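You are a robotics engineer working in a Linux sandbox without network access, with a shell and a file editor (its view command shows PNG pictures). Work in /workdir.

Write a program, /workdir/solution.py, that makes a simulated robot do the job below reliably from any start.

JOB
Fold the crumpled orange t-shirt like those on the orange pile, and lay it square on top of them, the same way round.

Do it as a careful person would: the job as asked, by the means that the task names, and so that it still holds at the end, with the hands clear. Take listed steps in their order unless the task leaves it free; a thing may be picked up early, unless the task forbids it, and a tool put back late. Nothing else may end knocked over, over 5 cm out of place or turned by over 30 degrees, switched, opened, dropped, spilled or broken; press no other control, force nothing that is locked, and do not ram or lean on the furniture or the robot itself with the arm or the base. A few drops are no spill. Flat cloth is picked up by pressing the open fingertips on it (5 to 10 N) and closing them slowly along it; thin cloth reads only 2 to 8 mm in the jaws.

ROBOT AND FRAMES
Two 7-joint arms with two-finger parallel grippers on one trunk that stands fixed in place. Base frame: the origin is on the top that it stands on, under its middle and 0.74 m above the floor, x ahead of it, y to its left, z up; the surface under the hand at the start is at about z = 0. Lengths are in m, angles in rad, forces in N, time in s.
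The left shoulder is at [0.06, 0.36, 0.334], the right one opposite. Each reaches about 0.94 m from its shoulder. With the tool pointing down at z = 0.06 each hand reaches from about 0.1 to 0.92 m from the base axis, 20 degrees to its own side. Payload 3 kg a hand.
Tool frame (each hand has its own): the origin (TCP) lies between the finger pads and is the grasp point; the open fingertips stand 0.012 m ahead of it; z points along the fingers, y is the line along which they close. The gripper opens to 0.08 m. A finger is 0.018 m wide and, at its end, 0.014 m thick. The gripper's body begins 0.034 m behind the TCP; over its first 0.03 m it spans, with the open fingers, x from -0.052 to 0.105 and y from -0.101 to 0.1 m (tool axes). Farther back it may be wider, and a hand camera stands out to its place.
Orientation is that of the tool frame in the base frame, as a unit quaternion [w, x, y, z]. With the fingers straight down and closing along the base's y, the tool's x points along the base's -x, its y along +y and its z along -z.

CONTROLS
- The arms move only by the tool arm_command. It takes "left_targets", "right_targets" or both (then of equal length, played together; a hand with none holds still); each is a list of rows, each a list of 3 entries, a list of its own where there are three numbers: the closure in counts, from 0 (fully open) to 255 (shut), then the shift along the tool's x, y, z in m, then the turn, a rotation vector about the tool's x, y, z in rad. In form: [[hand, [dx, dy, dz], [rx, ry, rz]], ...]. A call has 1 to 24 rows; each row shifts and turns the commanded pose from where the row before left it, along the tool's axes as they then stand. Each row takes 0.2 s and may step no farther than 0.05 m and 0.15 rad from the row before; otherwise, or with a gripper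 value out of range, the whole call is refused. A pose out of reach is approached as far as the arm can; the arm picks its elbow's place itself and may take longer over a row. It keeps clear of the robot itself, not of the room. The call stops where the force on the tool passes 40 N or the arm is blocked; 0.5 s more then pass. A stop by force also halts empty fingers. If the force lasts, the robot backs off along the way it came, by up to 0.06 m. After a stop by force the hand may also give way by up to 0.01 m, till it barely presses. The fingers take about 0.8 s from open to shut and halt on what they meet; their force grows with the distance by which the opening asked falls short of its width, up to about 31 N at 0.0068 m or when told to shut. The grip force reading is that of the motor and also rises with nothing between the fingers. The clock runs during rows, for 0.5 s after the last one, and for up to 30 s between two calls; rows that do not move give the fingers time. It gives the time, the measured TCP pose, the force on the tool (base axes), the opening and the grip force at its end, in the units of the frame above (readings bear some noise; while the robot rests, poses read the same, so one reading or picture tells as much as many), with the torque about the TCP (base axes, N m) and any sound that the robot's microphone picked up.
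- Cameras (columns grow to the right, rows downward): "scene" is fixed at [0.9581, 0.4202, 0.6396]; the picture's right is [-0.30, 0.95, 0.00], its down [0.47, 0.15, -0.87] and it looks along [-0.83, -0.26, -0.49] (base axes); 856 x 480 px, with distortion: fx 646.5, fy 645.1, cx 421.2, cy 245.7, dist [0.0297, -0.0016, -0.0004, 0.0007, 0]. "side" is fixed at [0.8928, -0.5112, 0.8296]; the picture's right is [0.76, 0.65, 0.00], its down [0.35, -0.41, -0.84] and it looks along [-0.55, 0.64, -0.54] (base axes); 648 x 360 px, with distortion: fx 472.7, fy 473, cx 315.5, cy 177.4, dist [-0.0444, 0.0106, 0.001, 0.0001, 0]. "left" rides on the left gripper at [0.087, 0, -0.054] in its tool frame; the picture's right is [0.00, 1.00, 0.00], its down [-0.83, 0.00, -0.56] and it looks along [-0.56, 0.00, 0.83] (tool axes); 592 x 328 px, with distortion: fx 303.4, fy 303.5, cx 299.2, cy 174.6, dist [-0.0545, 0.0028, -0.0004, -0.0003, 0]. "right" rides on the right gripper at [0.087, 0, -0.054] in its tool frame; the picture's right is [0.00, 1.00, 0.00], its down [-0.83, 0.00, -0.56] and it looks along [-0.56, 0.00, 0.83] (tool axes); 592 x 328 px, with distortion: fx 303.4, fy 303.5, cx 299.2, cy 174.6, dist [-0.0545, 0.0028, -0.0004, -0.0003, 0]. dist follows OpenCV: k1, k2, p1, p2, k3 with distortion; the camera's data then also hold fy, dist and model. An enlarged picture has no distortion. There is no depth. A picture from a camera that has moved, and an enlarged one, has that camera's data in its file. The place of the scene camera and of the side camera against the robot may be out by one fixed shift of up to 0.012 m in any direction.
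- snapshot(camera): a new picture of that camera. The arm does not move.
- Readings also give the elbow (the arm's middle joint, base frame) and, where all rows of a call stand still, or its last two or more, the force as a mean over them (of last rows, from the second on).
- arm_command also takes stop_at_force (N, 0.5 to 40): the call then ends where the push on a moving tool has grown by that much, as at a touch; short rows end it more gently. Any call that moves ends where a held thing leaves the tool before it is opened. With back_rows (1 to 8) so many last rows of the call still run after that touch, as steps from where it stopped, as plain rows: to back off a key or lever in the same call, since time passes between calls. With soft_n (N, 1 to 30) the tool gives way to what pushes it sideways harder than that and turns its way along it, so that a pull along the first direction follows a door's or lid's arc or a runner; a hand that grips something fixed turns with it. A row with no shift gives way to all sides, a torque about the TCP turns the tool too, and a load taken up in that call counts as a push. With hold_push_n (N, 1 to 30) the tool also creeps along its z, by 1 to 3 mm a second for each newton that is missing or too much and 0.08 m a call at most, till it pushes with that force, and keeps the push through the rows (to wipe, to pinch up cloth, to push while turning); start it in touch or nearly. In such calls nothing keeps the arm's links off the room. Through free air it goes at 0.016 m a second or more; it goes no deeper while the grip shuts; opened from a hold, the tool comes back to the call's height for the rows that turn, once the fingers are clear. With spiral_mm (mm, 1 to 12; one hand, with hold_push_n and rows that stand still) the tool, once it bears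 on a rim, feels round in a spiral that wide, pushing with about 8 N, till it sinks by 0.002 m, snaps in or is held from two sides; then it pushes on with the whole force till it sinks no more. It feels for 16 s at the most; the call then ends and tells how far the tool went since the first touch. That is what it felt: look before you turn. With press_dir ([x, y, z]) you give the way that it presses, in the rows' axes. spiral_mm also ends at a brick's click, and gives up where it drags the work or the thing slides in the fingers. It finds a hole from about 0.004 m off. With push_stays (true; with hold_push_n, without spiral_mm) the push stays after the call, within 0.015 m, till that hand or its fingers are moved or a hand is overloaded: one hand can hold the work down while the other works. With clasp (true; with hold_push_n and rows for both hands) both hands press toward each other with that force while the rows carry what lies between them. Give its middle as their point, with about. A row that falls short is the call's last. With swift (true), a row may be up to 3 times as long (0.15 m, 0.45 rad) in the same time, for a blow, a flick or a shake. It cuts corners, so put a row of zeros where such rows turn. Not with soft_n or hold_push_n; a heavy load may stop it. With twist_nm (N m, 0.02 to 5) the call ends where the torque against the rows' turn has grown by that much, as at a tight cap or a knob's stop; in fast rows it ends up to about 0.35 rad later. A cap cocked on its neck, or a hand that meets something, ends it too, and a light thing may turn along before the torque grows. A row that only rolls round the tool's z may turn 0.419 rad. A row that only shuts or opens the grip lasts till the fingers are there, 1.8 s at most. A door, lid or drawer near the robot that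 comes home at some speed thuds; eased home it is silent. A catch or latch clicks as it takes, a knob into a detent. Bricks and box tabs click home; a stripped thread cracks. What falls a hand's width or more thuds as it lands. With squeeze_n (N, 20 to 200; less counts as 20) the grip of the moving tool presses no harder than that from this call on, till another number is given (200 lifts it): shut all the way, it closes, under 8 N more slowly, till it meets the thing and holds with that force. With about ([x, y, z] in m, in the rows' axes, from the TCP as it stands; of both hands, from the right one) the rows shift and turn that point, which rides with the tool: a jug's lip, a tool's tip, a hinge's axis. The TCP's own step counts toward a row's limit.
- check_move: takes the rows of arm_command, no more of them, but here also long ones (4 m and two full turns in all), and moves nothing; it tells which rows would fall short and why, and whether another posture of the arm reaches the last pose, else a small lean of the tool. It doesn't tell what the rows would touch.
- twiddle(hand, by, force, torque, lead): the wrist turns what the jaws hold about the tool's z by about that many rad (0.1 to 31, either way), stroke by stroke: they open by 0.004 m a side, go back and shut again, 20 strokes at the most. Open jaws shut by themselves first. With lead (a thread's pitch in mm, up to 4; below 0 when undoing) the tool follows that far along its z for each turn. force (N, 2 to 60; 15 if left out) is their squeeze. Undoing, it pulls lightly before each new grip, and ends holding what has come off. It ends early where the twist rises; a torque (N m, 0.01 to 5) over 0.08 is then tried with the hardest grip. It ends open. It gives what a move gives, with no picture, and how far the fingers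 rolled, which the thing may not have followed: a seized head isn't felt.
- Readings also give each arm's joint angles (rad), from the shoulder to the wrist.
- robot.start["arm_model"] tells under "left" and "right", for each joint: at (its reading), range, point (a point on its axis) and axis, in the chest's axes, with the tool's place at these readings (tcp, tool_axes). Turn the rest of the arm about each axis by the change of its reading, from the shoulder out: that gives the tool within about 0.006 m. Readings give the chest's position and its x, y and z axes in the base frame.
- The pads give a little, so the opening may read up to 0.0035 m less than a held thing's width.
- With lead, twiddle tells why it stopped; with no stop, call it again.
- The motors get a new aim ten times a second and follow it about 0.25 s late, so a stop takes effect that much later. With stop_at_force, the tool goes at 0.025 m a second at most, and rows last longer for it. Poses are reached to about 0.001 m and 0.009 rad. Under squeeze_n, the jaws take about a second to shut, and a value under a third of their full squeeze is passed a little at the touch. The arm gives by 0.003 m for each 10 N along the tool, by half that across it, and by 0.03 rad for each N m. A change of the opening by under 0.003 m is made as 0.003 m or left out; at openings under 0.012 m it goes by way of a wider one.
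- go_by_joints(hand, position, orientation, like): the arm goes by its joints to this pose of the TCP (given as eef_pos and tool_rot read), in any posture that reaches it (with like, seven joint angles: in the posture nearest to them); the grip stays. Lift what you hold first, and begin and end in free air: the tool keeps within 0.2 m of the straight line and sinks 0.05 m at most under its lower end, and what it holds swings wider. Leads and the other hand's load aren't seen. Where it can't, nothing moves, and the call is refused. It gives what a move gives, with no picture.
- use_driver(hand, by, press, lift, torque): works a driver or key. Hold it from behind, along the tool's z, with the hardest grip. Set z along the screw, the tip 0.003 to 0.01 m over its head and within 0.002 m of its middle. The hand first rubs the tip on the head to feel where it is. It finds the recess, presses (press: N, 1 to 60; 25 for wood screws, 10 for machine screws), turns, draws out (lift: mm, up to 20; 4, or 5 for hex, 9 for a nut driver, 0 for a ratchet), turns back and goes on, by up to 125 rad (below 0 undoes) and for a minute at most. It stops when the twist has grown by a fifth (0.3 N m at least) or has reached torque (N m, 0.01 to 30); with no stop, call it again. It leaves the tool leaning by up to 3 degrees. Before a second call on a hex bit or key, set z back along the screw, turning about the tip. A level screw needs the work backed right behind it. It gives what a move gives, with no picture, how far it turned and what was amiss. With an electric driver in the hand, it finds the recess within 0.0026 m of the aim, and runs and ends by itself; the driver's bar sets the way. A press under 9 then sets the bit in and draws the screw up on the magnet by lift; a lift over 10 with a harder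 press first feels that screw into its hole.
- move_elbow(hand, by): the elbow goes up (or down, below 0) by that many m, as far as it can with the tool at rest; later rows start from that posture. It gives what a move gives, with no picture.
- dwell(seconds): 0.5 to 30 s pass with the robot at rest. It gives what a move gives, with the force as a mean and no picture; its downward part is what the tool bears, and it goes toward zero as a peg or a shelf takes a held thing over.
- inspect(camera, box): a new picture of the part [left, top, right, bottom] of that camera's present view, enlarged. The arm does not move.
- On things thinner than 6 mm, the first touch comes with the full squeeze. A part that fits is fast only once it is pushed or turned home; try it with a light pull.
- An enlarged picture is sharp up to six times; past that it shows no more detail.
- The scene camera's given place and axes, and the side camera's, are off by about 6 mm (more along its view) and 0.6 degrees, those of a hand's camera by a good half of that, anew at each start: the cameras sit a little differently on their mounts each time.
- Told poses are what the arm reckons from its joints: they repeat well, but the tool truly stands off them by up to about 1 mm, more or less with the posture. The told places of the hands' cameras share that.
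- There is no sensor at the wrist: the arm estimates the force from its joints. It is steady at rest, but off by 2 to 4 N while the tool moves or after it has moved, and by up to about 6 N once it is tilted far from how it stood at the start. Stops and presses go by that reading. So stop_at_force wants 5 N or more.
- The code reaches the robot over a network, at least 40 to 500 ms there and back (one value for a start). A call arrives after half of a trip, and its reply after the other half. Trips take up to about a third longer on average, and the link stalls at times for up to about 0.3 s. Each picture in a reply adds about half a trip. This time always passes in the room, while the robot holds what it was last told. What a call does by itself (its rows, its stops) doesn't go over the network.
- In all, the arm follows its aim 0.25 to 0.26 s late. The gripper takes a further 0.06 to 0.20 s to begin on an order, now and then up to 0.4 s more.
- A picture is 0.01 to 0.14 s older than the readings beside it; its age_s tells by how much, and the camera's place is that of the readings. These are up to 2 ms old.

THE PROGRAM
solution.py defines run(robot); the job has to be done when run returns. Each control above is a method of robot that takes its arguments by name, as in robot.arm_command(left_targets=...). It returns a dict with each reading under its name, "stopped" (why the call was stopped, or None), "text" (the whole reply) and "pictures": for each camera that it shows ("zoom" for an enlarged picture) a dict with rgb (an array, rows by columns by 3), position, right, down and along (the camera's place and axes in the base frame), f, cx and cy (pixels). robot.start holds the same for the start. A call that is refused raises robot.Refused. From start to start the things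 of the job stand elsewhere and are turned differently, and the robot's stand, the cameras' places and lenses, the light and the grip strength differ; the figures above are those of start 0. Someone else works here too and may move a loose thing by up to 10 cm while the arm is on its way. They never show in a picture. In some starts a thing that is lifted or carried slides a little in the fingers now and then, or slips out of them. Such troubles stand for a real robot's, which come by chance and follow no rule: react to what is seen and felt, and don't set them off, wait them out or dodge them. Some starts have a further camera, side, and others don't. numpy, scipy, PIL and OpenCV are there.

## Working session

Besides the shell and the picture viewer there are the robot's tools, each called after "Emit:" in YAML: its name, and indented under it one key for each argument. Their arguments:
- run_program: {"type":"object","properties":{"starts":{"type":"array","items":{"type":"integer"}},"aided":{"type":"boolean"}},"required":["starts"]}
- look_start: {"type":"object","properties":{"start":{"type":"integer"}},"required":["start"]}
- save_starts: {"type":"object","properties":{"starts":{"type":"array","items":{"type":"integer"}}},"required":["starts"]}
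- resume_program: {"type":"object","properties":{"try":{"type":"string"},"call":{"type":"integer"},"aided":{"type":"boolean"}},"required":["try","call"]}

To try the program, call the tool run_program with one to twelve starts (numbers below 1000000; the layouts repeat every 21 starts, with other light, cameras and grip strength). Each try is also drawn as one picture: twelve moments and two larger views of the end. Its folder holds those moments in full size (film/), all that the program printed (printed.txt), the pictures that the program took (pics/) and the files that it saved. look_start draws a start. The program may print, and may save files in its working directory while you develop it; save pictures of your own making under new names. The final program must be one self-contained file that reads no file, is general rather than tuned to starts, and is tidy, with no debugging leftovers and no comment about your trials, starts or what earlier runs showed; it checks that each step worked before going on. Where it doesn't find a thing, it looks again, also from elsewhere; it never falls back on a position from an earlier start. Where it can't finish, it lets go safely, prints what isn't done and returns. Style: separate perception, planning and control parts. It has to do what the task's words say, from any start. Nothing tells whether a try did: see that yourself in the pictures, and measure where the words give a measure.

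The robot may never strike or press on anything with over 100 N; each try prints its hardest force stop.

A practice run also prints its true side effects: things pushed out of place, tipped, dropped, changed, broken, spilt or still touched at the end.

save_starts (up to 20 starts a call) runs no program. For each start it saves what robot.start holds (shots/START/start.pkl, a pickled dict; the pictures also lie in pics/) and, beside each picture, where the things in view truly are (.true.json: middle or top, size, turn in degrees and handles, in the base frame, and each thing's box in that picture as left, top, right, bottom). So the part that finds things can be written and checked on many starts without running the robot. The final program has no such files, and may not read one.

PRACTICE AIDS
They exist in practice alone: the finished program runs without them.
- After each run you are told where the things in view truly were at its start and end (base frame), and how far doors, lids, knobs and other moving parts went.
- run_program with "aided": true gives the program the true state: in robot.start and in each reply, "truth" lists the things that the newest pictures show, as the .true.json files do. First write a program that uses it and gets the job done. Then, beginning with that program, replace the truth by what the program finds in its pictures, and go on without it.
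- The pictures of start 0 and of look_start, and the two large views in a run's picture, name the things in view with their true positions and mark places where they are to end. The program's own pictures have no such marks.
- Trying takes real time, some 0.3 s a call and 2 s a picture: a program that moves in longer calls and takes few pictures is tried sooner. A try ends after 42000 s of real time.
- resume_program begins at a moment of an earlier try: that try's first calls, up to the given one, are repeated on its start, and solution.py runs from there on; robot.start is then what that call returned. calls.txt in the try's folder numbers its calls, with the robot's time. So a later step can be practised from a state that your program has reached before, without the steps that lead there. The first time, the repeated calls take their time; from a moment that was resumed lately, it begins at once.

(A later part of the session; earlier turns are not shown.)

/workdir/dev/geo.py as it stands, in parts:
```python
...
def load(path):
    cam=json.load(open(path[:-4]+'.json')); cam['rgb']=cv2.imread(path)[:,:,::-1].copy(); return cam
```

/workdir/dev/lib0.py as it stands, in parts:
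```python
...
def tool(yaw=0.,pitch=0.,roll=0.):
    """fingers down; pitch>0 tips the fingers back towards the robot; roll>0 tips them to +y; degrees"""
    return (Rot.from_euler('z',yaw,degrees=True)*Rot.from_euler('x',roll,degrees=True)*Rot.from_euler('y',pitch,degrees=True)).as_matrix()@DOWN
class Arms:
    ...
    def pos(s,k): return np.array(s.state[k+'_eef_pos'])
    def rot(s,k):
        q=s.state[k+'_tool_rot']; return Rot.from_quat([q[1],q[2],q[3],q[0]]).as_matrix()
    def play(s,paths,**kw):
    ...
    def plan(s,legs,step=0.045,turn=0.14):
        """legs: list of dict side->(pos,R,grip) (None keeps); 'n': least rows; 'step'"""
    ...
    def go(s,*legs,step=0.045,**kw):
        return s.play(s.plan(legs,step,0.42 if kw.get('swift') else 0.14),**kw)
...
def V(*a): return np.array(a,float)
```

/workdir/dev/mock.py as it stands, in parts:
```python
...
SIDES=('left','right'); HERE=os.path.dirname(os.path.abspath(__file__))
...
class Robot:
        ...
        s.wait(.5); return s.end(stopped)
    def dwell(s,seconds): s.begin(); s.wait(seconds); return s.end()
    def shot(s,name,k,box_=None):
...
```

View /workdir/pics/o.png

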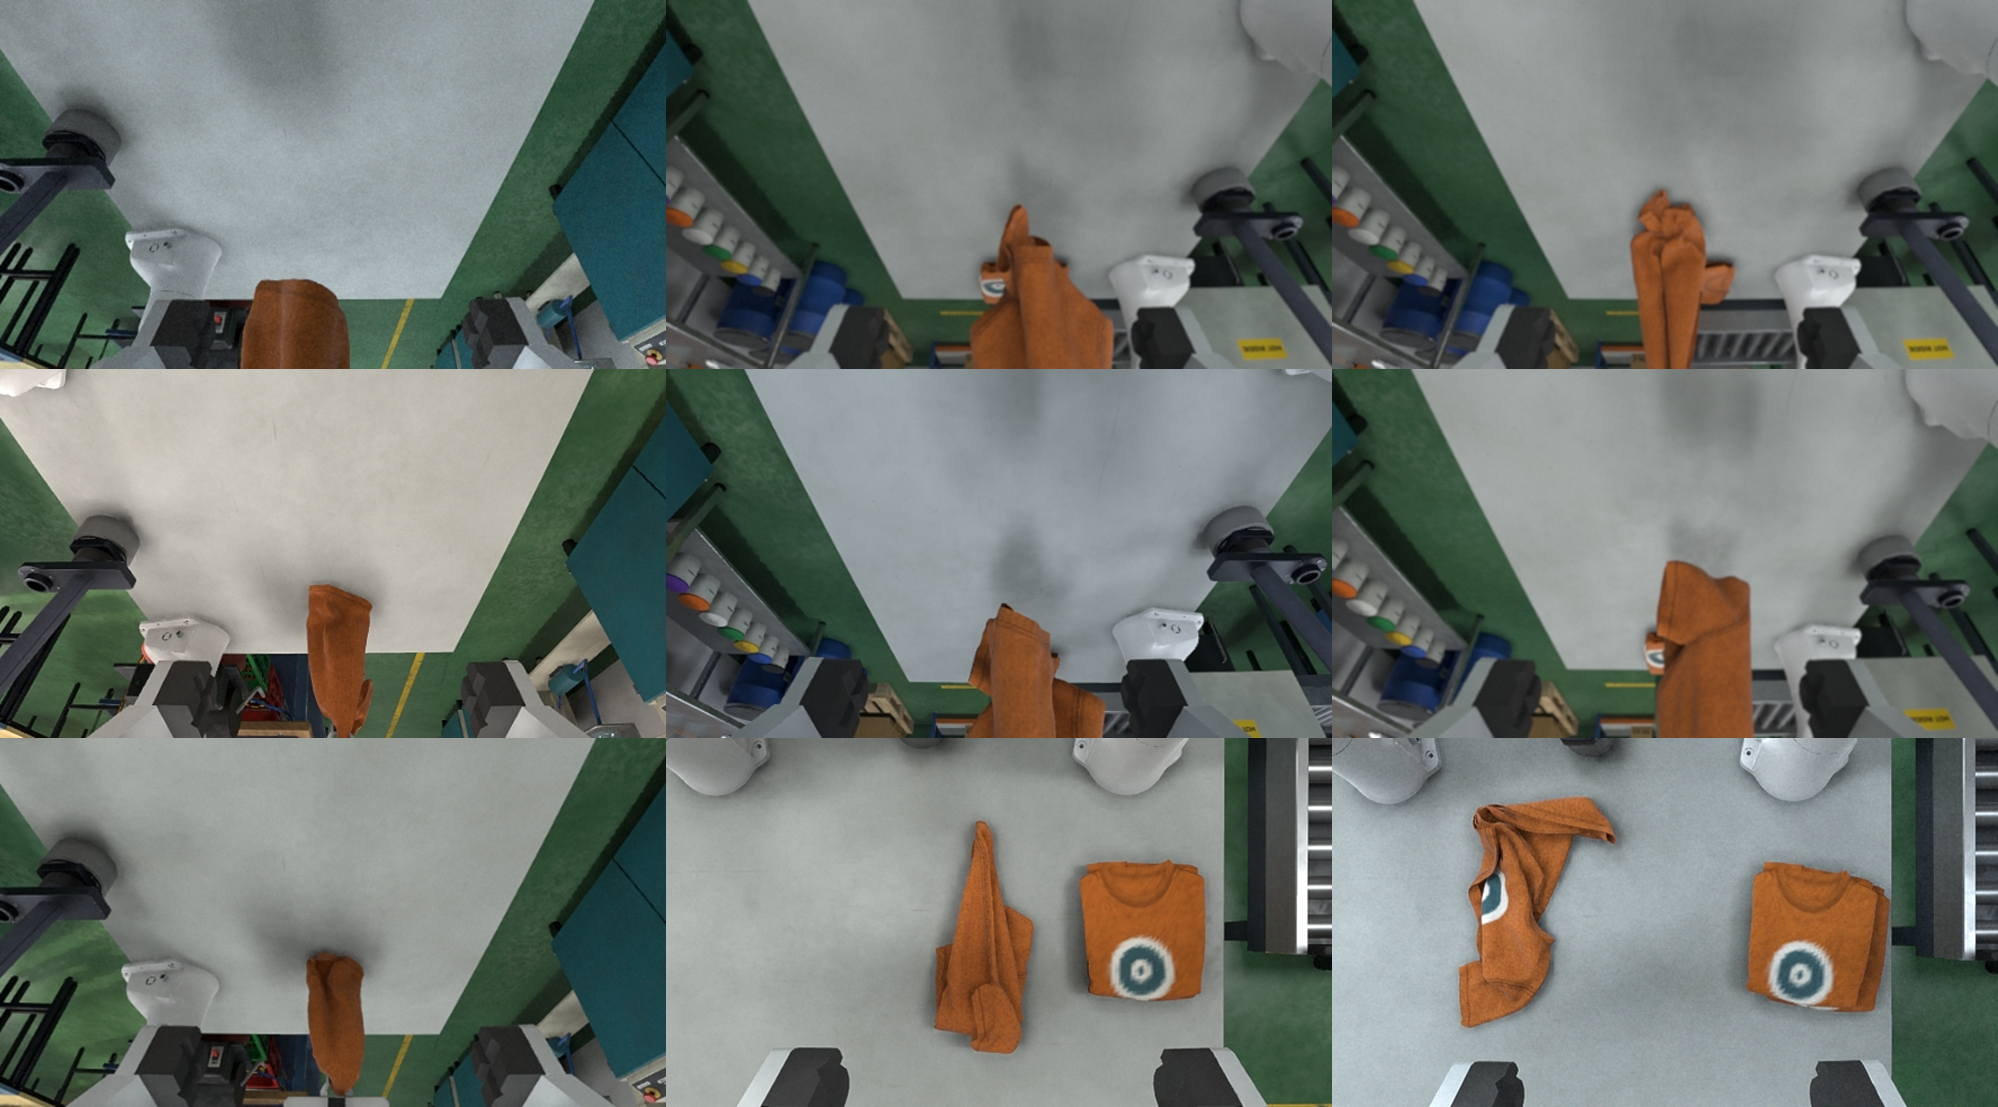

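```bash
cd /workdir; for s in 0 14 16 18 2 9; do echo == $s; grep -E "^(variant|pinched|looked|hem|lost|tip)" -A1 runs/005_start$s/log.txt | grep -v "^--" | sed -E "s/F=\[[^]]*\] //g; s/'top_z'.*'own_corners'//; s/, 'lies.*//" | cut -c1-150 | tail -n +9; done; ls runs/004_start1; cat runs/003_start0/printed.txt | head -40 | cut -c1-700
```

```text
== 0
pinched t=39.1 real=1312 l: p=[0.4201, 0.2993, 0.348] w=0.0049 r: p=[0.3985, 0.0473, 0.0143] w=0.0049 None 
      {: [[0.421, 0.328, 0.358], [0.362, 0.307, 0.139], [0.467, 0.099, 0.002], [0.416, 0.259, 0.001]]
looked t=57.1 real=1728 l: p=[0.4214, 0.2008, 0.5992] w=0.0797 r: p=[0.4203, -0.2006, 0.5995] w=0.0799 None 
      {: [[0.23, 0.252, 0.011], [0.444, 0.127, 0.005], [0.432, -0.238, 0.002], [0.432, -0.03, 0.001]]
pinched t=63.3 real=1742 l: p=[0.2462, 0.228, 0.17] w=0.0797 r: p=[0.4239, 0.1447, 0.0766] w=0.0799 None 
      {: [[0.23, 0.252, 0.011], [0.444, 0.127, 0.005], [0.432, -0.238, 0.002], [0.432, -0.03, 0.001]]
looked t=93.0 real=1901 l: p=[0.4222, 0.2015, 0.5989] w=0.0801 r: p=[0.4221, -0.2001, 0.5994] w=0.0801 None 
      {: [[0.239, 0.253, 0.006], [0.444, 0.127, 0.005], [0.432, -0.238, 0.002], [0.432, -0.03, 0.001]]
== 14
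pinched t=33.3 real=1108 l: p=[0.4192, 0.2994, 0.3832] w=0.0051 r: p=[0.4672, 0.0736, 0.0165] w=0.0075 None 
      {: [[0.419, 0.335, 0.382], [0.393, 0.331, 0.104], [0.47, 0.053, 0.02], [0.459, 0.302, 0.013]]
looked t=47.9 real=1482 l: p=[0.4182, 0.2026, 0.6002] w=0.0796 r: p=[0.4214, -0.199, 0.5994] w=0.0799 None 
      {: [[0.238, 0.272, 0.005], [0.456, 0.053, 0.01], [0.26, -0.286, 0.038], [0.468, -0.003, 0.008]]
pinched t=54.9 real=1498 l: p=[0.4399, -0.0013, 0.0836] w=0.0 r: p=[0.2795, -0.2549, 0.1338] w=0.0 None 
      {: [[0.238, 0.272, 0.005], [0.456, 0.053, 0.01], [0.26, -0.286, 0.038], [0.468, -0.003, 0.008]]
looked t=69.1 real=1573 l: p=[0.418, 0.2004, 0.6008] w=0.0799 r: p=[0.4228, -0.1997, 0.5999] w=0.0799 None 
      {: [[0.238, 0.272, 0.005], [0.456, 0.053, 0.01], [0.247, -0.287, 0.023], [0.468, -0.003, 0.008]]
pinched t=77.4 real=1594 l: p=[0.2661, 0.2392, 0.2086] w=0.0 r: p=[0.4325, 0.0275, 0.1643] w=0.0 None 
      {: [[0.238, 0.272, 0.005], [0.456, 0.053, 0.01], [0.247, -0.287, 0.023], [0.468, -0.003, 0.008]]
looked t=94.6 real=1690 l: p=[0.4242, 0.1981, 0.5974] w=0.0796 r: p=[0.423, -0.1997, 0.597] w=0.0799 None 
      {: [[0.245, 0.272, 0.005], [0.456, 0.053, 0.01], [0.249, -0.287, 0.023], [0.468, -0.003, 0.007]]
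== 16
pinched t=36.7 real=1239 l: p=[0.4206, 0.2338, 0.396] w=0.0045 r: p=[0.4359, 0.0411, 0.0138] w=0.0047 None 
      {: [[0.422, 0.254, 0.396], [0.354, 0.255, 0.121], [0.434, 0.014, 0.003], [0.416, 0.242, 0.03]]
looked t=54.2 real=1560 l: p=[0.4206, 0.1379, 0.5997] w=0.0799 r: p=[0.4202, -0.2678, 0.5997] w=0.0796 None 
      {: [[0.266, 0.18, 0.005], [0.427, -0.034, 0.012], [0.265, -0.385, 0.005], [0.536, 0.046, 0.004]]
pinched t=62.5 real=1582 l: p=[0.5151, 0.0328, 0.0843] w=0.0 r: p=[0.2976, -0.3425, 0.1776] w=0.0 None 
      {: [[0.266, 0.18, 0.005], [0.427, -0.034, 0.012], [0.265, -0.385, 0.005], [0.536, 0.046, 0.004]]
looked t=79.7 real=1636 l: p=[0.4211, 0.138, 0.6004] w=0.0799 r: p=[0.4224, -0.2662, 0.5998] w=0.0799 None 
      {: [[0.266, 0.18, 0.005], [0.427, -0.034, 0.012], [0.265, -0.385, 0.005], [0.536, 0.046, 0.004]]
pinched t=90.3 real=1817 l: p=[0.2457, 0.1625, 0.0178] w=0.004 r: p=[0.4054, -0.0167, 0.0164] w=0.0076 None 
      {: [[0.261, 0.179, 0.001], [0.421, -0.03, 0.045], [0.271, -0.367, 0.007], [0.496, 0.052, 0.005]]
looked t=105.0 real=2305 l: p=[0.4196, 0.1357, 0.5994] w=0.0797 r: p=[0.4321, -0.2633, 0.5912] w=0.0799 None 
      {: [[0.208, 0.038, 0.03], [0.193, -0.161, 0.062], [0.531, -0.215, 0.008], [0.273, -0.122, 0.015]]
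== 18
== 2
looked t=56.3 real=2034 l: p=[0.421, 0.1998, 0.5998] w=0.08 r: p=[0.4182, -0.2013, 0.6003] w=0.08 None 
      {: [[0.237, 0.262, 0.01], [0.46, 0.083, 0.01], [0.278, -0.26, 0.005], [0.448, -0.025, 0.001]]
pinched t=69.6 real=2273 l: p=[0.4202, -0.0162, 0.0145] w=0.0049 r: p=[0.2801, -0.2342, 0.0172] w=0.0087 None 
      {: [[0.229, 0.252, 0.011], [0.463, 0.089, 0.01], [0.278, -0.255, 0.013], [0.444, -0.019, 0.012]]
looked t=88.7 real=2804 l: p=[0.4203, 0.2006, 0.5992] w=0.08 r: p=[0.4227, -0.1991, 0.5997] w=0.08 None 
      {: [[0.521, 0.159, 0.002], [0.485, -0.147, 0.008], [0.268, -0.139, 0.032], [0.292, 0.119, 0.023]]
pinched t=101.8 real=2935 l: p=[0.5007, 0.1396, 0.0164] w=0.0041 r: p=[0.4639, -0.1255, 0.0146] w=0.0035 None 
      {: [[0.51, 0.163, 0.007], [0.473, -0.143, 0.013], [0.268, -0.139, 0.032], [0.291, 0.12, 0.023]]
looked t=118.9 real=3215 l: p=[0.4229, 0.1989, 0.5983] w=0.0798 r: p=[0.4212, -0.201, 0.5976] w=0.08 None 
      {: [[0.224, 0.116, 0.026], [0.201, -0.111, 0.029], [0.503, -0.187, 0.008], [0.475, 0.146, 0.021]]
== 9
looked t=62.2 real=1740 l: p=[0.4207, 0.1332, 0.6003] w=0.0801 r: p=[0.4232, -0.2648, 0.5979] w=0.0795 None 
      {: [[0.281, 0.141, 0.002], [0.45, -0.045, 0.019], [0.341, -0.38, 0.008], [0.476, -0.044, 0.002]]
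pinched t=72.6 real=1856 l: p=[0.4513, -0.0545, 0.0141] w=0.0063 r: p=[0.34, -0.3538, 0.0168] w=0.0036 None 
      {: [[0.279, 0.14, 0.002], [0.449, -0.049, 0.033], [0.35, -0.374, 0.007], [0.471, -0.042, 0.017]]
looked t=88.7 real=2302 l: p=[0.4216, 0.1338, 0.5987] w=0.0801 r: p=[0.4207, -0.2694, 0.5999] w=0.0795 None 
      {: [[0.575, 0.123, 0.005], [0.553, -0.22, 0.006], [0.275, -0.296, 0.004], [0.28, 0.184, 0.044]]
pinched t=98.9 real=2428 l: p=[0.5549, 0.1031, 0.0121] w=0.0027 r: p=[0.5338, -0.1999, 0.0149] w=0.0063 None 
      {: [[0.553, 0.102, 0.001], [0.538, -0.204, 0.018], [0.287, -0.298, 0.005], [0.284, 0.182, 0.043]]
looked t=115.7 real=2691 l: p=[0.4205, 0.1322, 0.6012] w=0.0795 r: p=[0.4195, -0.2677, 0.6001] w=0.0798 None 
      {: [[0.18, 0.097, 0.004], [0.463, 0.156, 0.021], [0.327, 0.15, 0.007], [0.572, 0.095, 0.037]]
calls.txt
film
film.png
pics
printed.txt
solution.py
clock: 2.2
left_eef_pos: [0.2999, 0.5301, 0.4008]
left_tool_rot: [-0.291, 0.002, 0.957, -0.002]
left_wrist_force: [3.1, -0.3, 0.4]
left_moment: [-0.04, 0.24, -0.06]
left_width: 0.0801
left_gripper_force: 0.1
left_joint angles: [-0.368, -0.48, -0.056, 2.351, -0.257, 1.817, -0.408]
left_elbow: [-0.01, 0.338, 0.652]
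right_eef_pos: [0.2994, 0.1196, 0.4002]
right_tool_rot: [-0.291, 0.003, 0.957, -0.001]
right_wrist_force: [1.4, -0.3, -2.2]
right_moment: [0.18, 0.17, 0.01]
right_width: 0.0801
right_gripper_force: 0.1
right_joint angles: [0.7, 0.134, 0.246, 1.738, 0.438, 1.635, 0.902]
right_elbow: [0.14, -0.2662, 0.637]
left joints allow a turn about the tool's z of: [4.712, -3.142]
right joints allow a turn about the tool's z of: [1.047, -4.538]
chest position: [0.0002, 0.0001, 0.334]
chest axes: [[1.0, 0.0, 0.0], [0.0, 1.0, 0.0], [0.0, 0.0, 1.0]]
look t=2.2 l: p=[0.2999, 0.5301, 0.4008] F=[3.1, -0.3, 0.4] w=0.0801 gf=0.1 r: p=[0.2994, 0.1196, 0.4002] F=[1.4, -0.3, -2.2] w=0.0801 gf=0.1 []
     {'centre': [0.316, 0.18, 0.032], 'corners': [[0.242, 0.271, 0.014], [0.29, 0.049, 0.006], [0.408, 0.134, 0.002], [0.383, 0.262, 0.033]], 'top_z': 0.086, 'own_corners': [[0.282, 0.232, 0.002], [0.313, 0.163, 0.001], [0.282, 0.073, 0.007], [0.243, 0.159, 0.013]], 'lies_open': 0.19, 'neck': [0.279, 0.064, 0.004]}
8.516753196716309
1.29 times; it has an f, cx and cy of its own {'position': array([0.2585, 0.5312, 0.4921]), 'right': array([ 0.0012,  1.    , -0.0049]), 'down': array([ 1.    , -0.0012,  0.0052]), 'along': array([ 0.0052, -0.0049, -1.    ]), 'f': 392.4, 'cx': 300.2, 'cy': 178.1, 'age_s': 0.026, 'rgb': (328, 592, 3)}
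{'position': array([0.2593, 0.1201, 0.4924]), 'right': array([ 0.0036,  1.    , -0.0033]), 'down': array([ 1.    , -0.0036,  0.0046]), 'along': array([ 0.0046, -0.0033, -1.    ]), 'f': 280.7, 'cx': 299.1, 'cy': 174.7, 'age_s': 0.031, 'rgb': (328, 592, 3)}
{'position': array([0.2593, 0.1201, 0.4924]), 'right': array([ 0.0036,  1.    , -0.0033]), 'down': array([ 1.    , -0.0036,  0.0047]), 'along': array([ 0.0046, -0.0033, -1.    ]), 'f': 543.7, 'cx': 220.9, 'cy': 172.4, 'age_s': 0.032, 'rgb': (328, 592, 3)}
taken ['stopped', 'text', 'taken', 'truth', 'pictures']
16.607819318771362
above t=7.4 l: p=[0.4504, 0.6006, 0.3496] F=[-0.3, 1.7, -0.1] w=0.0801 gf=0.1 r: p=[0.2993, 0.1815, 0.15] F=[0.3, 0.3, -1.7] w=0.0801 gf=0.2 []
     {'centre': [0.316, 0.18, 0.032], 'corners': [[0.242, 0.271, 0.014], [0.29, 0.049, 0.006], [0.408, 0.134, 0.002], [0.383, 0.262, 0.033]], 'top_z': 0.086, 'own_corners': [[0.282, 0.232, 0.002], [0.313, 0.163, 0.001], [0.282, 0.073, 0.007], [0.243, 0.159, 0.013]], 'lies_open': 0.19, 'neck': [0.279, 0.064, 0.004]}
down t=9.2 l: p=[0.45, 0.6003, 0.3493] F=[-0.5, 1.2, -0.5] w=0.0801 gf=0.1 r: p=[0.3011, 0.1813, 0.0332] F=[1.7, -0.6, 6.3] w=0.0797 gf=0.0 []
     {'centre': [0.315, 0.183, 0.018], 'corners': [[0.242, 0.274, 0.016], [0.292, 0.048, 0.004], [0.413, 0.143, 0.002], [0.337, 0.296, 0.01]], 'top_z': 0.067, 'own_corners': [[0.282, 0.232, 0.001], [0.314, 0.163, 0.001], [0.282, 0.072, 0.004], [0.238, 0.161, 0.014]], 'lies_open': 0.2, 'neck': [0.279, 0.062, 0.002]}
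closed t=13.7 l: p=[0.4501, 0.6003, 0.3493] F=[-0.5, 1.2, -0.3] w=0.0801 gf=0.1 r: p=[0.3007, 0.1816, 0.0327] F=[-0.3, 2.2, 6.3] w=0.0105 gf=29.7 []
     {'centre': [0.316, 0.179, 0.019], 'corners': [[0.234, 0.251, 0.013], [0.319, 0.051, 0.005], [0.42, 0.145, 0.002], [0.335, 0.279, 0.011]], 'top_z': 0.069, 'own_corners': [[0.281, 0.217, 0.001], [0.318, 0.155, 0.001], [0.287, 0.075, 0.011], [0.234, 0.15, 0.014]], 'lies_open': 0.18, 'neck': [0.287, 0.077, 0.022]}
up t=17.6 l: p=[0.4501, 0.6004, 0.3492] F=[-1.3, 1.2, -0.5] w=0.0801 gf=0.0 r: p=[0.3991, 0.001, 0.6482] F=[0.3, 0.6, -3.5] w=0.0102 gf=28.4 []
     {'centre': [0.419, 0.009, 0.56], 'corners': [[0.32, -0.024, 0.582], [0.477, -0.066, 0.569], [0.51, 0.031, 0.409], [0.392, 0.082, 0.381]], 'top_z': 0.677, 'own_corners': [[0.379, 0.067, 0.362], [0.429, 0.012, 0.379], [0.438, -0.025, 0.517], [0.341, -0.03, 0.57]], 'lies_open': 0.12, 'neck': [0.397, -0.066, 0.56]}
508.869512796402
view t=19.2 l: p=[0.4002, 0.5503, 0.35] F=[0.5, 1.6, 0.0] w=0.0801 gf=0.0 r: p=[0.3988, 0.0011, 0.6484] F=[0.4, 0.5, -3.9] w=0.0102 gf=27.9 []
     {'centre': [0.418, 0.009, 0.561], 'corners': [[0.32, -0.024, 0.582], [0.476, -0.066, 0.569], [0.509, 0.032, 0.409], [0.4, 0.091, 0.386]], 'top_z': 0.677, 'own_corners': [[0.378, 0.072, 0.363], [0.428, 0.012, 0.379], [0.437, -0.027, 0.517], [0.34, -0.031, 0.571]], 'lies_open': 0.12, 'neck': [0.397, -0.065, 0.56]}
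```

```bash
cd /workdir; python3 - <<'E'
import cv2,numpy as np,glob
fs=['runs/005_start16/film/06_60s.png']+[sorted(glob.glob(f'runs/005_start{s}/film/*'))[k] for s,k in((0,6),(14,6),(18,4),(2,9),(9,9))]
print(fs); ims=[cv2.imread(f) for f in fs]; print(ims[0].shape)
ims=[cv2.resize(i,(640,int(640*i.shape[0]/i.shape[1]))) for i in ims]
cv2.imwrite('pics/o.png',np.vstack([np.hstack(ims[:3]),np.hstack(ims[3:])]))
E
```

```text
['runs/005_start16/film/06_60s.png', 'runs/005_start0/film/06_49s.png', 'runs/005_start14/film/06_62s.png', 'runs/005_start18/film/04_6s.png', 'runs/005_start2/film/09_102s.png', 'runs/005_start9/film/09_104s.png']
(400, 640, 3)
```

View /workdir/pics/o.png

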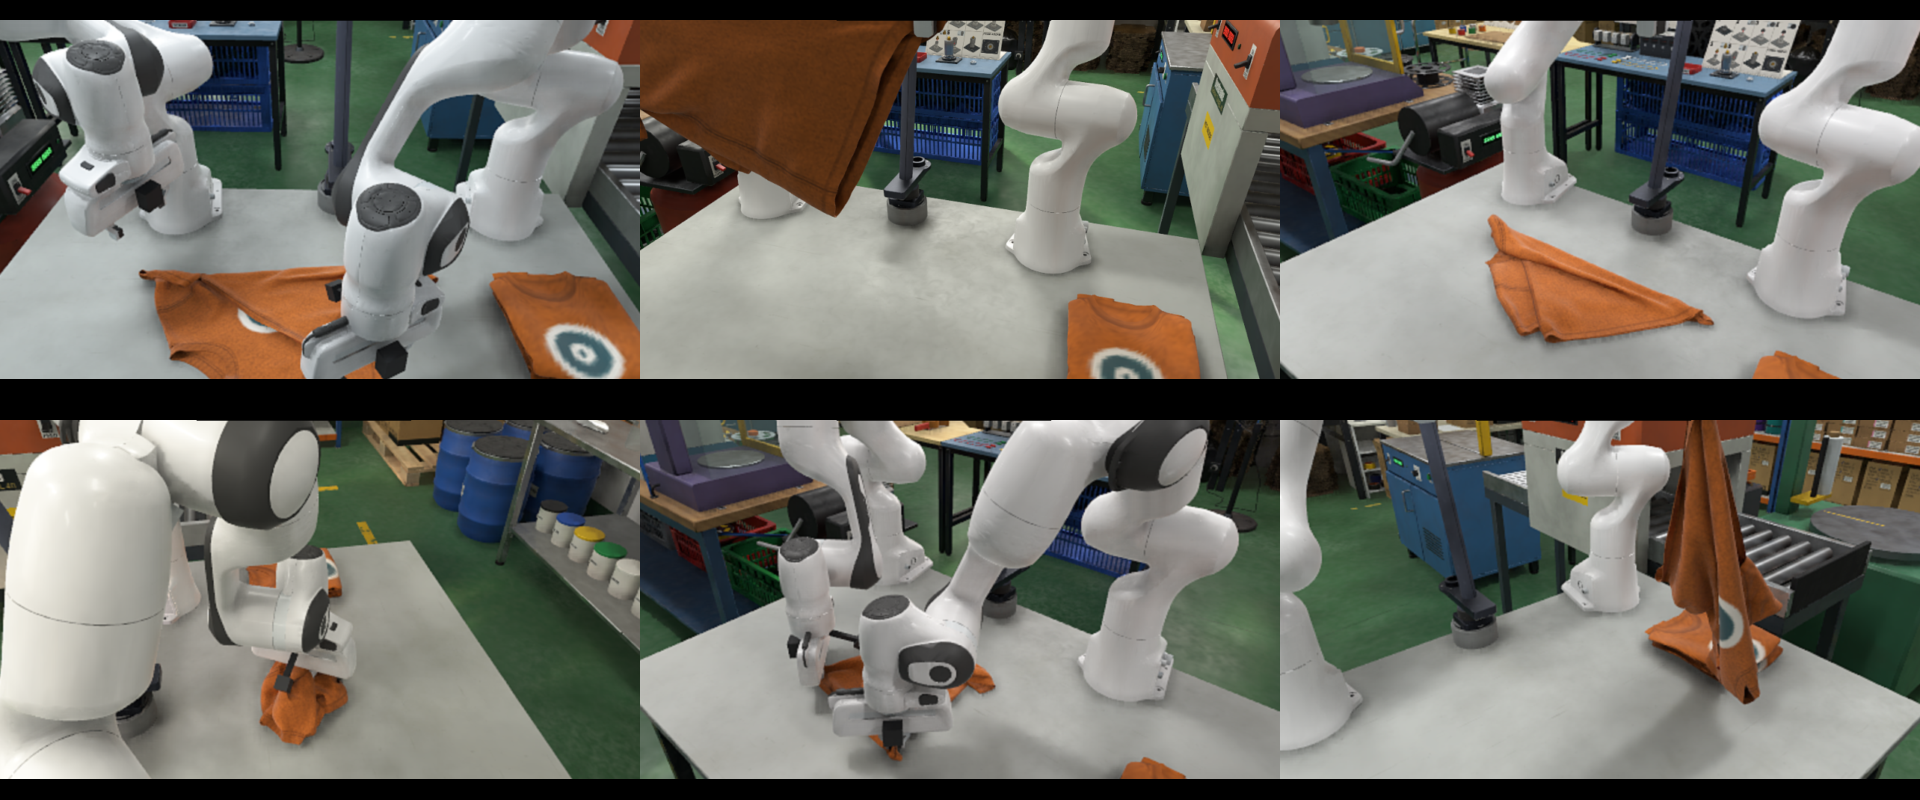

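```bash
cd /workdir
cat > dev/e4.py <<'E'
import json
LOG=open('log.txt','w',buffering=1); DATA=[]
BASE={'left':V(0.06,0.36),'right':V(0.06,-0.36)}
def lean(yaw,az,tilt):
    """tool with the given yaw, fingers tipped by tilt towards the azimuth az"""
    a=np.radians(az); return Rot.from_rotvec(np.radians(tilt)*V(np.sin(a),-np.cos(a),0)).as_matrix()@tool(yaw)
def rows_of(A,paths):
    args={}
    for k,path in paths.items():
        p,R=A.pos(k),A.rot(k); rows=[]
        for q,Q,g in path:
            rows.append([int(g),[float(v) for v in R.T@(q-p)],[float(v) for v in Rot.from_matrix(R.T@Q).as_rotvec()]]); p,R=q,Q
        args[k+'_targets']=rows
    return args
def run(robot):
    A=Arms(robot); rs=np.random.RandomState(int(robot.start['right_eef_pos'][0]*1e4)); U=rs.uniform; t0=time.time()
    home=dict(left=(V(0.45,0.27,0.33),tool(0),0),right=(V(0.45,-0.27,0.33),tool(0),0))
    def back():
        for _ in range(3):
            A.go(home,step=0.12,swift=True)
            if all(np.linalg.norm(A.pos(k)-home[k][0])<0.005 for k in SIDES): return
            print('NOT HOME',A.pos('left'),A.pos('right'),A.state['text'][-600:],file=LOG)
    back()
    for trial in range(60):
        if time.time()-t0>840: break
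        kind='abac'[trial%4]; legs=[]
        if kind=='a':
            c=V(U(.27,.55),U(-.25,.15)); phi=U(-100,100); d=U(.1,.27); z=U(.14,.17); e=V(-np.sin(np.radians(phi)),np.cos(np.radians(phi))); goal={}; pre={}
            for k,s in zip(SIDES,(1,-1)):
                yaw=phi-90*s*rs.choice([1,1,1,0])+U(-25,25); mid=-40*s; yaw=(yaw-mid+90)%180-90+mid if abs(yaw-mid)>110 else yaw
                R=lean(yaw,phi+90-s*90+90+U(-40,40)+180*0,0)
                az=np.degrees(np.arctan2(-s*e[1],-s*e[0]))+U(-40,40); R=lean(yaw,az,rs.choice([0,15,30]))
                goal[k]=(np.r_[c+s*e*d/2,z],R,0); pre[k]=(np.r_[c+s*e*.17+V(0,.05*s),z+.05],R,0)
            legs=[{**pre,'step':0.12},{**goal,'step':0.04}]
        elif kind=='b':
            az=U(-10,100); r=U(.12,.3); e=V(np.cos(np.radians(az)),np.sin(np.radians(az))); z=rs.choice([0.03,0.03,0.28]); tilt=rs.choice([0,0,20,40]); yaw=az+rs.choice([0,0,90,-90,45,-45])
            if yaw>135: yaw-=180
            R=lean(yaw,az+180,tilt); z=max(z,0.03+0.1*np.sin(np.radians(tilt))*0.7)
            legs=[{'right':(np.r_[BASE['right']+e*.3,max(z,.14)],R,0),'step':0.12},{'right':(np.r_[BASE['right']+e*.3,z],R,0),'step':0.06},{'right':(np.r_[BASE['right']+e*r,z],R,0),'step':0.04}]
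        else:
            px,py=[(.32,.53),(.37,.48),(.37,.58),(.37,.38),(.32,.38),(.32,.48),(.32,.33),(.27,.53)][rs.randint(8)]; x,z=[(px-.09,.27),(px+.11,.14)][rs.randint(2)]
            far=py>.45; RL=lean(-90+U(-20,20),U(180,230),U(20,50)); RR=lean(90+U(-30,20),U(60,100) if far else U(100,160),U(30,55))
            legs=[dict(left=(V(.46,py+.1,.3),RL,0),right=(V(.42,py-.2,.3),RR,0),step=0.12),dict(left=(V(x,py+.095,z),RL,0),right=(V(x,py-.095,z),RR,0),step=0.04)]
        paths=A.plan(legs,0.1,0.4); rec=dict(kind=kind,paths=paths,q0={k:A.state[k+'_joint angles'] for k in SIDES})
        t=time.time()
        try: r=robot.check_move(**rows_of(A,paths)); rec['check']={k:v for k,v in r.items() if k!='pictures'}
        except robot.Refused as e: rec['check']={'text':'REFUSED '+str(e)}
        rec['check_real']=time.time()-t; c0=A.state['clock']
        A.play(paths,swift=True); rec['state']={k:v for k,v in A.state.items() if k!='pictures'}; rec['dt']=A.state['clock']-c0; DATA.append(rec)
        print('=====',trial,kind,len(next(iter(paths.values()))),'rows dt %.1f'%rec['dt'],{k:(paths[k][-1][0].round(3).tolist(),A.pos(k).round(3).tolist()) for k in paths},'\nCHECK',rec['check'],'\nTEXT',A.state['text'] if trial<8 else [l for l in A.state['text'].split('\n') if not l.startswith(('left_','right_','chest','clock'))],file=LOG)
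        if kind=='b': A.go({'right':(np.r_[BASE['right']+e*.3,max(z,.15)],)},step=0.1,swift=True)
        back(); pickle.dump(DATA,open('data.pkl','wb'))
    print('trials',len(DATA))
E
cat dev/lib0.py dev/e4.py > solution.py; python3 - <<'E'
import re
s=open('/workdir/dev/mock.py').read()
if 'def check_move' not in s:
    s=s.replace("    def dwell(s,seconds)","    def check_move(s,**kw): return dict(text='',stopped=None)\n    def dwell(s,seconds)")
    open('/workdir/dev/mock.py','w').write(s)
E
sed 's/range(60)/range(8)/' solution.py > /tmp/s.py; python3 dev/runlocal.py 0 -f /tmp/s.py; cut -c1-220 local/0/log.txt | grep ====; cat local/0/warn.txt | head; python3 - <<'E'
import json,glob
for s in range(21):
    f=glob.glob(f'/workdir/shots/{s}/pics/*scene*.true.json')
    for g in glob.glob(f'/workdir/shots/{s}/pics/*.true.json'):
        t=[x for x in json.load(open(g))['things'] if x['name']=='orange t-shirt']
        if t: print(s,t[0]['centre'],end='; '); break
E
```

```text
0 sim 44s busy 28s real 24s {'ok': False, 'edges': [-109, -572, -49, -373], 'neck': [66, -406], 'top': 0.0, 'zmax': 0.076} warn 23 | trials 8 
===== 0 a 11 rows dt 3.2 {'left': ([0.519, -0.005, 0.15], [0.518, -0.006, 0.151]), 'right': ([0.377, -0.04, 0.15], [0.376, -0.042, 0.15])} 
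===== 1 b 6 rows dt 1.9 {'right': ([0.287, -0.25, 0.054], [0.287, -0.25, 0.055])} 
===== 2 a 9 rows dt 2.5 {'left': ([0.246, -0.098, 0.147], [0.246, -0.098, 0.147]), 'right': ([0.349, -0.081, 0.147], [0.351, -0.081, 0.148])} 
===== 3 c 10 rows dt 2.8 {'left': ([0.48, 0.475, 0.14], [0.48, 0.476, 0.141]), 'right': ([0.48, 0.285, 0.14], [0.414, 0.199, 0.134])} 
===== 4 a 11 rows dt 3.0 {'left': ([0.302, -0.205, 0.14], [0.302, -0.204, 0.14]), 'right': ([0.4, -0.287, 0.14], [0.4, -0.288, 0.14])} 
===== 5 b 6 rows dt 1.9 {'right': ([0.184, -0.173, 0.28], [0.184, -0.171, 0.281])} 
===== 6 a 11 rows dt 4.0 {'left': ([0.352, 0.153, 0.154], [0.352, 0.154, 0.155]), 'right': ([0.404, 0.042, 0.154], [0.406, 0.041, 0.155])} 
===== 7 c 11 rows dt 3.0 {'left': ([0.23, 0.475, 0.27], [0.231, 0.476, 0.271]), 'right': ([0.23, 0.285, 0.27], [0.269, 0.21, 0.254])} 
call 2 t=2.8: right short by 0.035 m 0.09 rad at [ 0.28 -0.11  0.2 ] q=[ 1.7 -0.7 -1.  -3.  -1.6  2.4  2.7]
call 7 t=11.6: clearance -0.017 (0, 4) Lself L[ 0.19 -0.    0.22] R[ 0.46 -0.14  0.22]
call 7 t=11.8: clearance -0.040 (0, 4) Lself L[ 0.13 -0.07  0.2 ] R[ 0.47 -0.11  0.2 ]
call 7 t=12.0: clearance -0.024 (0, 4) Lself L[ 0.16 -0.08  0.18] R[ 0.44 -0.1   0.19]
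call 7 t=12.2: clearance -0.004 (0, 4) Lself L[ 0.19 -0.08  0.17] R[ 0.41 -0.1   0.17]
call 7 t=12.6: clearance 0.004 (9, 10) LR L[ 0.25 -0.1   0.15] R[ 0.35 -0.08  0.15]
call 8 t=13.6: clearance 0.002 (9, 10) LR L[ 0.3  -0.01  0.19] R[ 0.38 -0.13  0.19]
call 9 t=16.1: right short by 0.019 m 0.13 rad at [0.43 0.2  0.27] q=[ 2.8 -1.4 -1.6 -1.8 -1.   2.1  0.9]
call 9 t=16.3: right short by 0.080 m 0.28 rad at [0.44 0.21 0.25] q=[ 2.8 -1.7 -1.4 -1.8 -1.4  2.   1. ]
call 9 t=16.5: right short by 0.112 m 0.37 rad at [0.45 0.23 0.22] q=[ 2.8 -1.3 -1.8 -1.8 -1.   2.4  1. ]
0 [0.316, 0.18, 0.032]; 1 [0.399, 0.113, 0.032]; 2 [0.361, 0.187, 0.032]; 3 [0.347, -0.057, 0.032]; 4 [0.304, -0.042, 0.032]; 5 [0.305, 0.063, 0.032]; 6 [0.329, -0.033, 0.032]; 7 [0.393, 0.106, 0.032]; 8 [0.298, 0.077, 0.032]; 9 [0.315, -0.044, 0.032]; 10 [0.301, 0.055, 0.032]; 11 [0.315, -0.112, 0.032]; 12 [0.402, -0.006, 0.032]; 13 [0.366, 0.217, 0.032]; 14 [0.354, 0.078, 0.032]; 15 [0.372, 0.026, 0.032]; 16 [0.332, 0.015, 0.032]; 17 [0.295, 0.027, 0.032]; 18 [0.334, 0.013, 0.032]; 19 [0.278, 0.015, 0.032]; 20 [0.258, 0.169, 0.032]; 
```

Emit:
run_program:
  starts: [0,2,20,1,7,8]

```text
start 0: the program ran to its end; ended at 358 s after 242 calls; force stops 0; side effects: pressed on tunnel with the arm or base; picture: runs/006_start0/film.png
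truly, at the start (base frame, m): orange t-shirt middle [0.316, 0.18, 0.032], its own corners (two of the hem, then the upper outer ends) [[0.282, 0.232, 0.002], [0.313, 0.163, 0.001], [0.282, 0.073, 0.007], [0.243, 0.159, 0.013]], the middle of its top edge [0.279, 0.064, 0.004], 19% lying open; folded orange t-shirt middle [0.319, 0.528, 0.031], turned 91.0 degrees; folded orange t-shirt middle [0.321, 0.536, 0.01], turned 89.0 degrees
truly, at the end (base frame, m): orange t-shirt middle [0.316, 0.18, 0.032], its own corners (two of the hem, then the upper outer ends) [[0.282, 0.232, 0.002], [0.313, 0.163, 0.001], [0.282, 0.073, 0.007], [0.243, 0.159, 0.013]], the middle of its top edge [0.279, 0.064, 0.004], 19% lying open; folded orange t-shirt middle [0.319, 0.528, 0.031], turned 91.0 degrees; folded orange t-shirt middle [0.321, 0.536, 0.01], turned 89.0 degrees
truly, parts that move: shrink tunnel roller turns from 0 (shut) to 360 (open) degrees: 0 at the start, 0 to 0 on the way, 0 at the end; shrink tunnel roller turns from 0 (shut) to 360 (open) degrees: 0 at the start, 0 to 0 on the way, 0 at the end; shrink tunnel roller turns from 0 (shut) to 360 (open) degrees: 0 at the start, 0 to 0 on the way, 0 at the end; shrink tunnel roller turns from 0 (shut) to 360 (open) degrees: 0 at the start, 0 to 0 on the way, 0 at the end; shrink tunnel roller turns from 0 (shut) to 360 (open) degrees: 0 at the start, 0 to 0 on the way, 0 at the end
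he commanded pose is now the measured one
stopped: stopped in row 1 (left hand): the arm was blocked (arm near the other arm); the commanded pose is now the measured one
stopped: stopped in row 1 (left hand): the arm was blocked (arm near the other arm); the commanded pose is now the measured one
stopped: stopped in row 1 (left hand): the arm was blocked (arm near the other arm); the commanded pose is now the measured one
stopped: stopped in row 1 (left hand): the arm was blocked (arm near the other arm); the commanded pose is now the measured one
stopped: stopped in row 1 (left hand): the arm was blocked (arm near the other arm); the commanded pose is now the measured one
stopped: stopped in row 1 (left hand): the arm was blocked (arm near the other arm); the commanded pose is now the measured one
stopped: stopped in row 1 (left hand): the arm was blocked (arm near the other arm); the commanded pose is now the measured one
stopped: stopped in row 1 (left hand): the arm was blocked (arm near the other arm); the commanded pose is now the measured one
stopped: stopped in row 1 (left hand): the arm was blocked (arm near the other arm); the commanded pose is now the measured one
stopped: stopped in row 1 (left hand): the arm was blocked (arm near the other arm); the commanded pose is now the measured one
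stopped: stopped in row 1 (left hand): the arm was blocked (arm near the other arm); the commanded pose is now the measured one
stopped: stopped in row 1 (left hand): the arm was blocked (arm near the other arm); the commanded pose is now the measured one
stopped: stopped in row 1 (left hand): the arm was blocked (arm near the other arm); the commanded pose is now the measured one
stopped: stopped in row 1 (left hand): the arm was blocked (arm near the other arm); the commanded pose is now the measured one
stopped: stopped in row 1 (left hand): the arm was blocked (arm near the other arm); the commanded pose is now the measured one
stopped: stopped in row 1 (left hand): the arm was blocked (arm near the other arm); the commanded pose is now the measured one
stopped: stopped in row 11 (left hand): the arm was blocked (arm near the other arm); the commanded pose is now the measured one
stopped: stopped in row 12 (left hand): the arm was blocked (forearm on something outside); the commanded pose is now the measured one
stopped: stopped in row 5 (left hand): the arm was blocked (upper arm on something outside); the commanded pose is now the measured one
trials 60

start 2: the program ran to its end; ended at 365 s after 259 calls; force stops 0; side effects: none; picture: runs/006_start2/film.png
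truly, at the start (base frame, m): orange t-shirt middle [0.361, 0.187, 0.032], its own corners (two of the hem, then the upper outer ends) [[0.305, 0.213, 0.002], [0.368, 0.172, 0.001], [0.391, 0.079, 0.007], [0.311, 0.131, 0.013]], the middle of its top edge [0.392, 0.07, 0.004], 19% lying open; folded orange t-shirt middle [0.369, 0.578, 0.031], turned 91.0 degrees; folded orange t-shirt middle [0.371, 0.586, 0.01], turned 89.0 degrees
truly, at the end (base frame, m): orange t-shirt middle [0.361, 0.187, 0.032], its own corners (two of the hem, then the upper outer ends) [[0.305, 0.213, 0.002], [0.368, 0.172, 0.001], [0.391, 0.079, 0.007], [0.311, 0.131, 0.013]], the middle of its top edge [0.392, 0.07, 0.004], 19% lying open; folded orange t-shirt middle [0.369, 0.578, 0.031], turned 91.0 degrees
truly, parts that move: air compressor power switch turns from 0 (shut) to 50 (open) degrees: -0 at the start, -0 to -0 on the way, -0 at the end; shrink tunnel roller turns from 0 (shut) to 360 (open) degrees: 0 at the start, 0 to 0 on the way, 0 at the end
trials 51

start 20: the program ran to its end; ended at 350 s after 282 calls; force stops 0; side effects: none; picture: runs/006_start20/film.png
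truly, at the start (base frame, m): orange t-shirt middle [0.258, 0.169, 0.032], its own corners (two of the hem, then the upper outer ends) [[0.203, 0.195, 0.002], [0.265, 0.153, 0.001], [0.286, 0.06, 0.007], [0.208, 0.113, 0.013]], the middle of its top edge [0.288, 0.051, 0.004], 19% lying open; folded orange t-shirt middle [0.269, 0.528, 0.031], turned 91.0 degrees; folded orange t-shirt middle [0.271, 0.536, 0.01], turned 89.0 degrees
truly, at the end (base frame, m): orange t-shirt middle [0.258, 0.169, 0.032], its own corners (two of the hem, then the upper outer ends) [[0.203, 0.195, 0.002], [0.265, 0.153, 0.001], [0.286, 0.06, 0.007], [0.208, 0.113, 0.013]], the middle of its top edge [0.288, 0.051, 0.004], 19% lying open; folded orange t-shirt middle [0.269, 0.528, 0.031], turned 91.0 degrees; folded orange t-shirt middle [0.271, 0.536, 0.01], turned 89.0 degrees
truly, parts that move: shrink tunnel roller turns from 0 (shut) to 360 (open) degrees: 0 at the start, 0 to 0 on the way, 0 at the end; shrink tunnel roller turns from 0 (shut) to 360 (open) degrees: 0 at the start, 0 to 0 on the way, 0 at the end; air compressor power switch turns from 0 (shut) to 50 (open) degrees: -0 at the start, -0 to -0 on the way, -0 at the end
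stopped: stopped in row 7 (left hand): the arm was blocked (arm near the robot's body); the commanded pose is now the measured one
trials 60

start 1: the program ran to its end; ended at 354 s after 233 calls; force stops 1, the hardest at 67 N; side effects: none; picture: runs/006_start1/film.png
truly, at the start (base frame, m): orange t-shirt middle [0.399, 0.113, 0.032], its own corners (two of the hem, then the upper outer ends) [[0.347, 0.146, 0.002], [0.405, 0.096, 0.001], [0.415, 0.002, 0.007], [0.343, 0.063, 0.013]], the middle of its top edge [0.416, -0.008, 0.004], 19% lying open; folded orange t-shirt middle [0.369, 0.478, 0.031], turned 91.0 degrees; folded orange t-shirt middle [0.371, 0.486, 0.01], turned 89.0 degrees
truly, at the end (base frame, m): orange t-shirt middle [0.399, 0.113, 0.032], its own corners (two of the hem, then the upper outer ends) [[0.347, 0.146, 0.002], [0.405, 0.096, 0.001], [0.415, 0.002, 0.007], [0.343, 0.063, 0.013]], the middle of its top edge [0.416, -0.008, 0.004], 19% lying open; folded orange t-shirt middle [0.369, 0.478, 0.031], turned 91.0 degrees; folded orange t-shirt middle [0.371, 0.486, 0.01], turned 89.0 degrees
stopped: stopped in row 8 (right hand): the force on the tool passed its limit at 67 N (the readings are from after the stop) (hand on the other arm); the commanded pose is now the measured one
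stopped: stopped in row 7 (left hand): the arm was blocked (arm near the other arm); the commanded pose is now the measured one
trials 50

start 7: the program ran to its end; ended at 343 s after 208 calls; force stops 0; side effects: none; picture: runs/006_start7/film.png
truly, at the start (base frame, m): orange t-shirt middle [0.393, 0.106, 0.032], its own corners (two of the hem, then the upper outer ends) [[0.371, 0.164, 0.002], [0.387, 0.09, 0.001], [0.338, 0.008, 0.007], [0.318, 0.101, 0.013]], the middle of its top edge [0.332, 0.0, 0.004], 19% lying open; folded orange t-shirt middle [0.369, 0.478, 0.031], turned 91.0 degrees; folded orange t-shirt middle [0.371, 0.486, 0.01], turned 89.0 degrees
truly, at the end (base frame, m): orange t-shirt middle [0.393, 0.106, 0.032], its own corners (two of the hem, then the upper outer ends) [[0.371, 0.164, 0.002], [0.387, 0.09, 0.001], [0.338, 0.008, 0.007], [0.318, 0.101, 0.013]], the middle of its top edge [0.332, 0.0, 0.004], 19% lying open; folded orange t-shirt middle [0.369, 0.478, 0.031], turned 91.0 degrees; folded orange t-shirt middle [0.371, 0.486, 0.01], turned 89.0 degrees
truly, parts that move: shrink tunnel roller turns from 0 (shut) to 360 (open) degrees: 0 at the start, 0 to 0 on the way, 0 at the end; shrink tunnel roller turns from 0 (shut) to 360 (open) degrees: 0 at the start, 0 to 0 on the way, 0 at the end; shrink tunnel roller turns from 0 (shut) to 360 (open) degrees: 0 at the start, 0 to 0 on the way, 0 at the end; shrink tunnel roller turns from 0 (shut) to 360 (open) degrees: 0 at the start, 0 to 0 on the way, 0 at the end; shrink tunnel roller turns from 0 (shut) to 360 (open) degrees: 0 at the start, 0 to 0 on the way, 0 at the end; shrink tunnel roller turns from 0 (shut) to 360 (open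) degrees: 0 at the start, 0 to 0 on the way, 0 at the end; shrink tunnel roller turns from 0 (shut) to 360 (open) degrees: 0 at the start, 0 to 0 on the way, 0 at the end; shrink tunnel roller turns from 0 (shut) to 360 (open) degrees: 0 at the start, 0 to 0 on the way, 0 at the end
trials 60

start 8: the program ran to its end; ended at 316 s after 302 calls; force stops 1, the hardest at 40 N; side effects: none; picture: runs/006_start8/film.png
truly, at the start (base frame, m): orange t-shirt middle [0.298, 0.077, 0.032], its own corners (two of the hem, then the upper outer ends) [[0.249, 0.114, 0.002], [0.302, 0.06, 0.001], [0.304, -0.035, 0.007], [0.238, 0.032, 0.013]], the middle of its top edge [0.304, -0.045, 0.004], 19% lying open; folded orange t-shirt middle [0.369, 0.478, 0.031], turned 91.0 degrees; folded orange t-shirt middle [0.371, 0.486, 0.01], turned 89.0 degrees
truly, at the end (base frame, m): orange t-shirt middle [0.298, 0.077, 0.032], its own corners (two of the hem, then the upper outer ends) [[0.249, 0.114, 0.002], [0.302, 0.06, 0.001], [0.304, -0.035, 0.007], [0.238, 0.032, 0.013]], the middle of its top edge [0.304, -0.045, 0.004], 19% lying open; folded orange t-shirt middle [0.369, 0.478, 0.031], turned 91.0 degrees; folded orange t-shirt middle [0.371, 0.486, 0.01], turned 89.0 degrees
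truly, parts that move: shrink tunnel roller turns from 0 (shut) to 360 (open) degrees: 0 at the start, 0 to 0 on the way, 0 at the end; shrink tunnel roller turns from 0 (shut) to 360 (open) degrees: 0 at the start, 0 to 0 on the way, 0 at the end; shrink tunnel roller turns from 0 (shut) to 360 (open) degrees: 0 at the start, 0 to 0 on the way, 0 at the end; shrink tunnel roller turns from 0 (shut) to 360 (open) degrees: 0 at the start, 0 to 0 on the way, 0 at the end; shrink tunnel roller turns from 0 (shut) to 360 (open) degrees: 0 at the start, 0 to 0 on the way, 0 at the end; shrink tunnel roller turns from 0 (shut) to 360 (open) degrees: 0 at the start, 0 to 0 on the way, 0 at the end; shrink tunnel roller turns from 0 (shut) to 360 (open) degrees: 0 at the start, 0 to 0 on the way, 0 at the end; shrink tunnel roller turns from 0 (shut) to 360 (open) degrees: 0 at the start, 0 to 0 on the way, 0 at the end
stopped: stopped in row 2 (right hand): the force on the tool passed its limit at 40 N (the readings are from after the stop) (hand on the other arm); the commanded pose is now the measured one
trials 60
```

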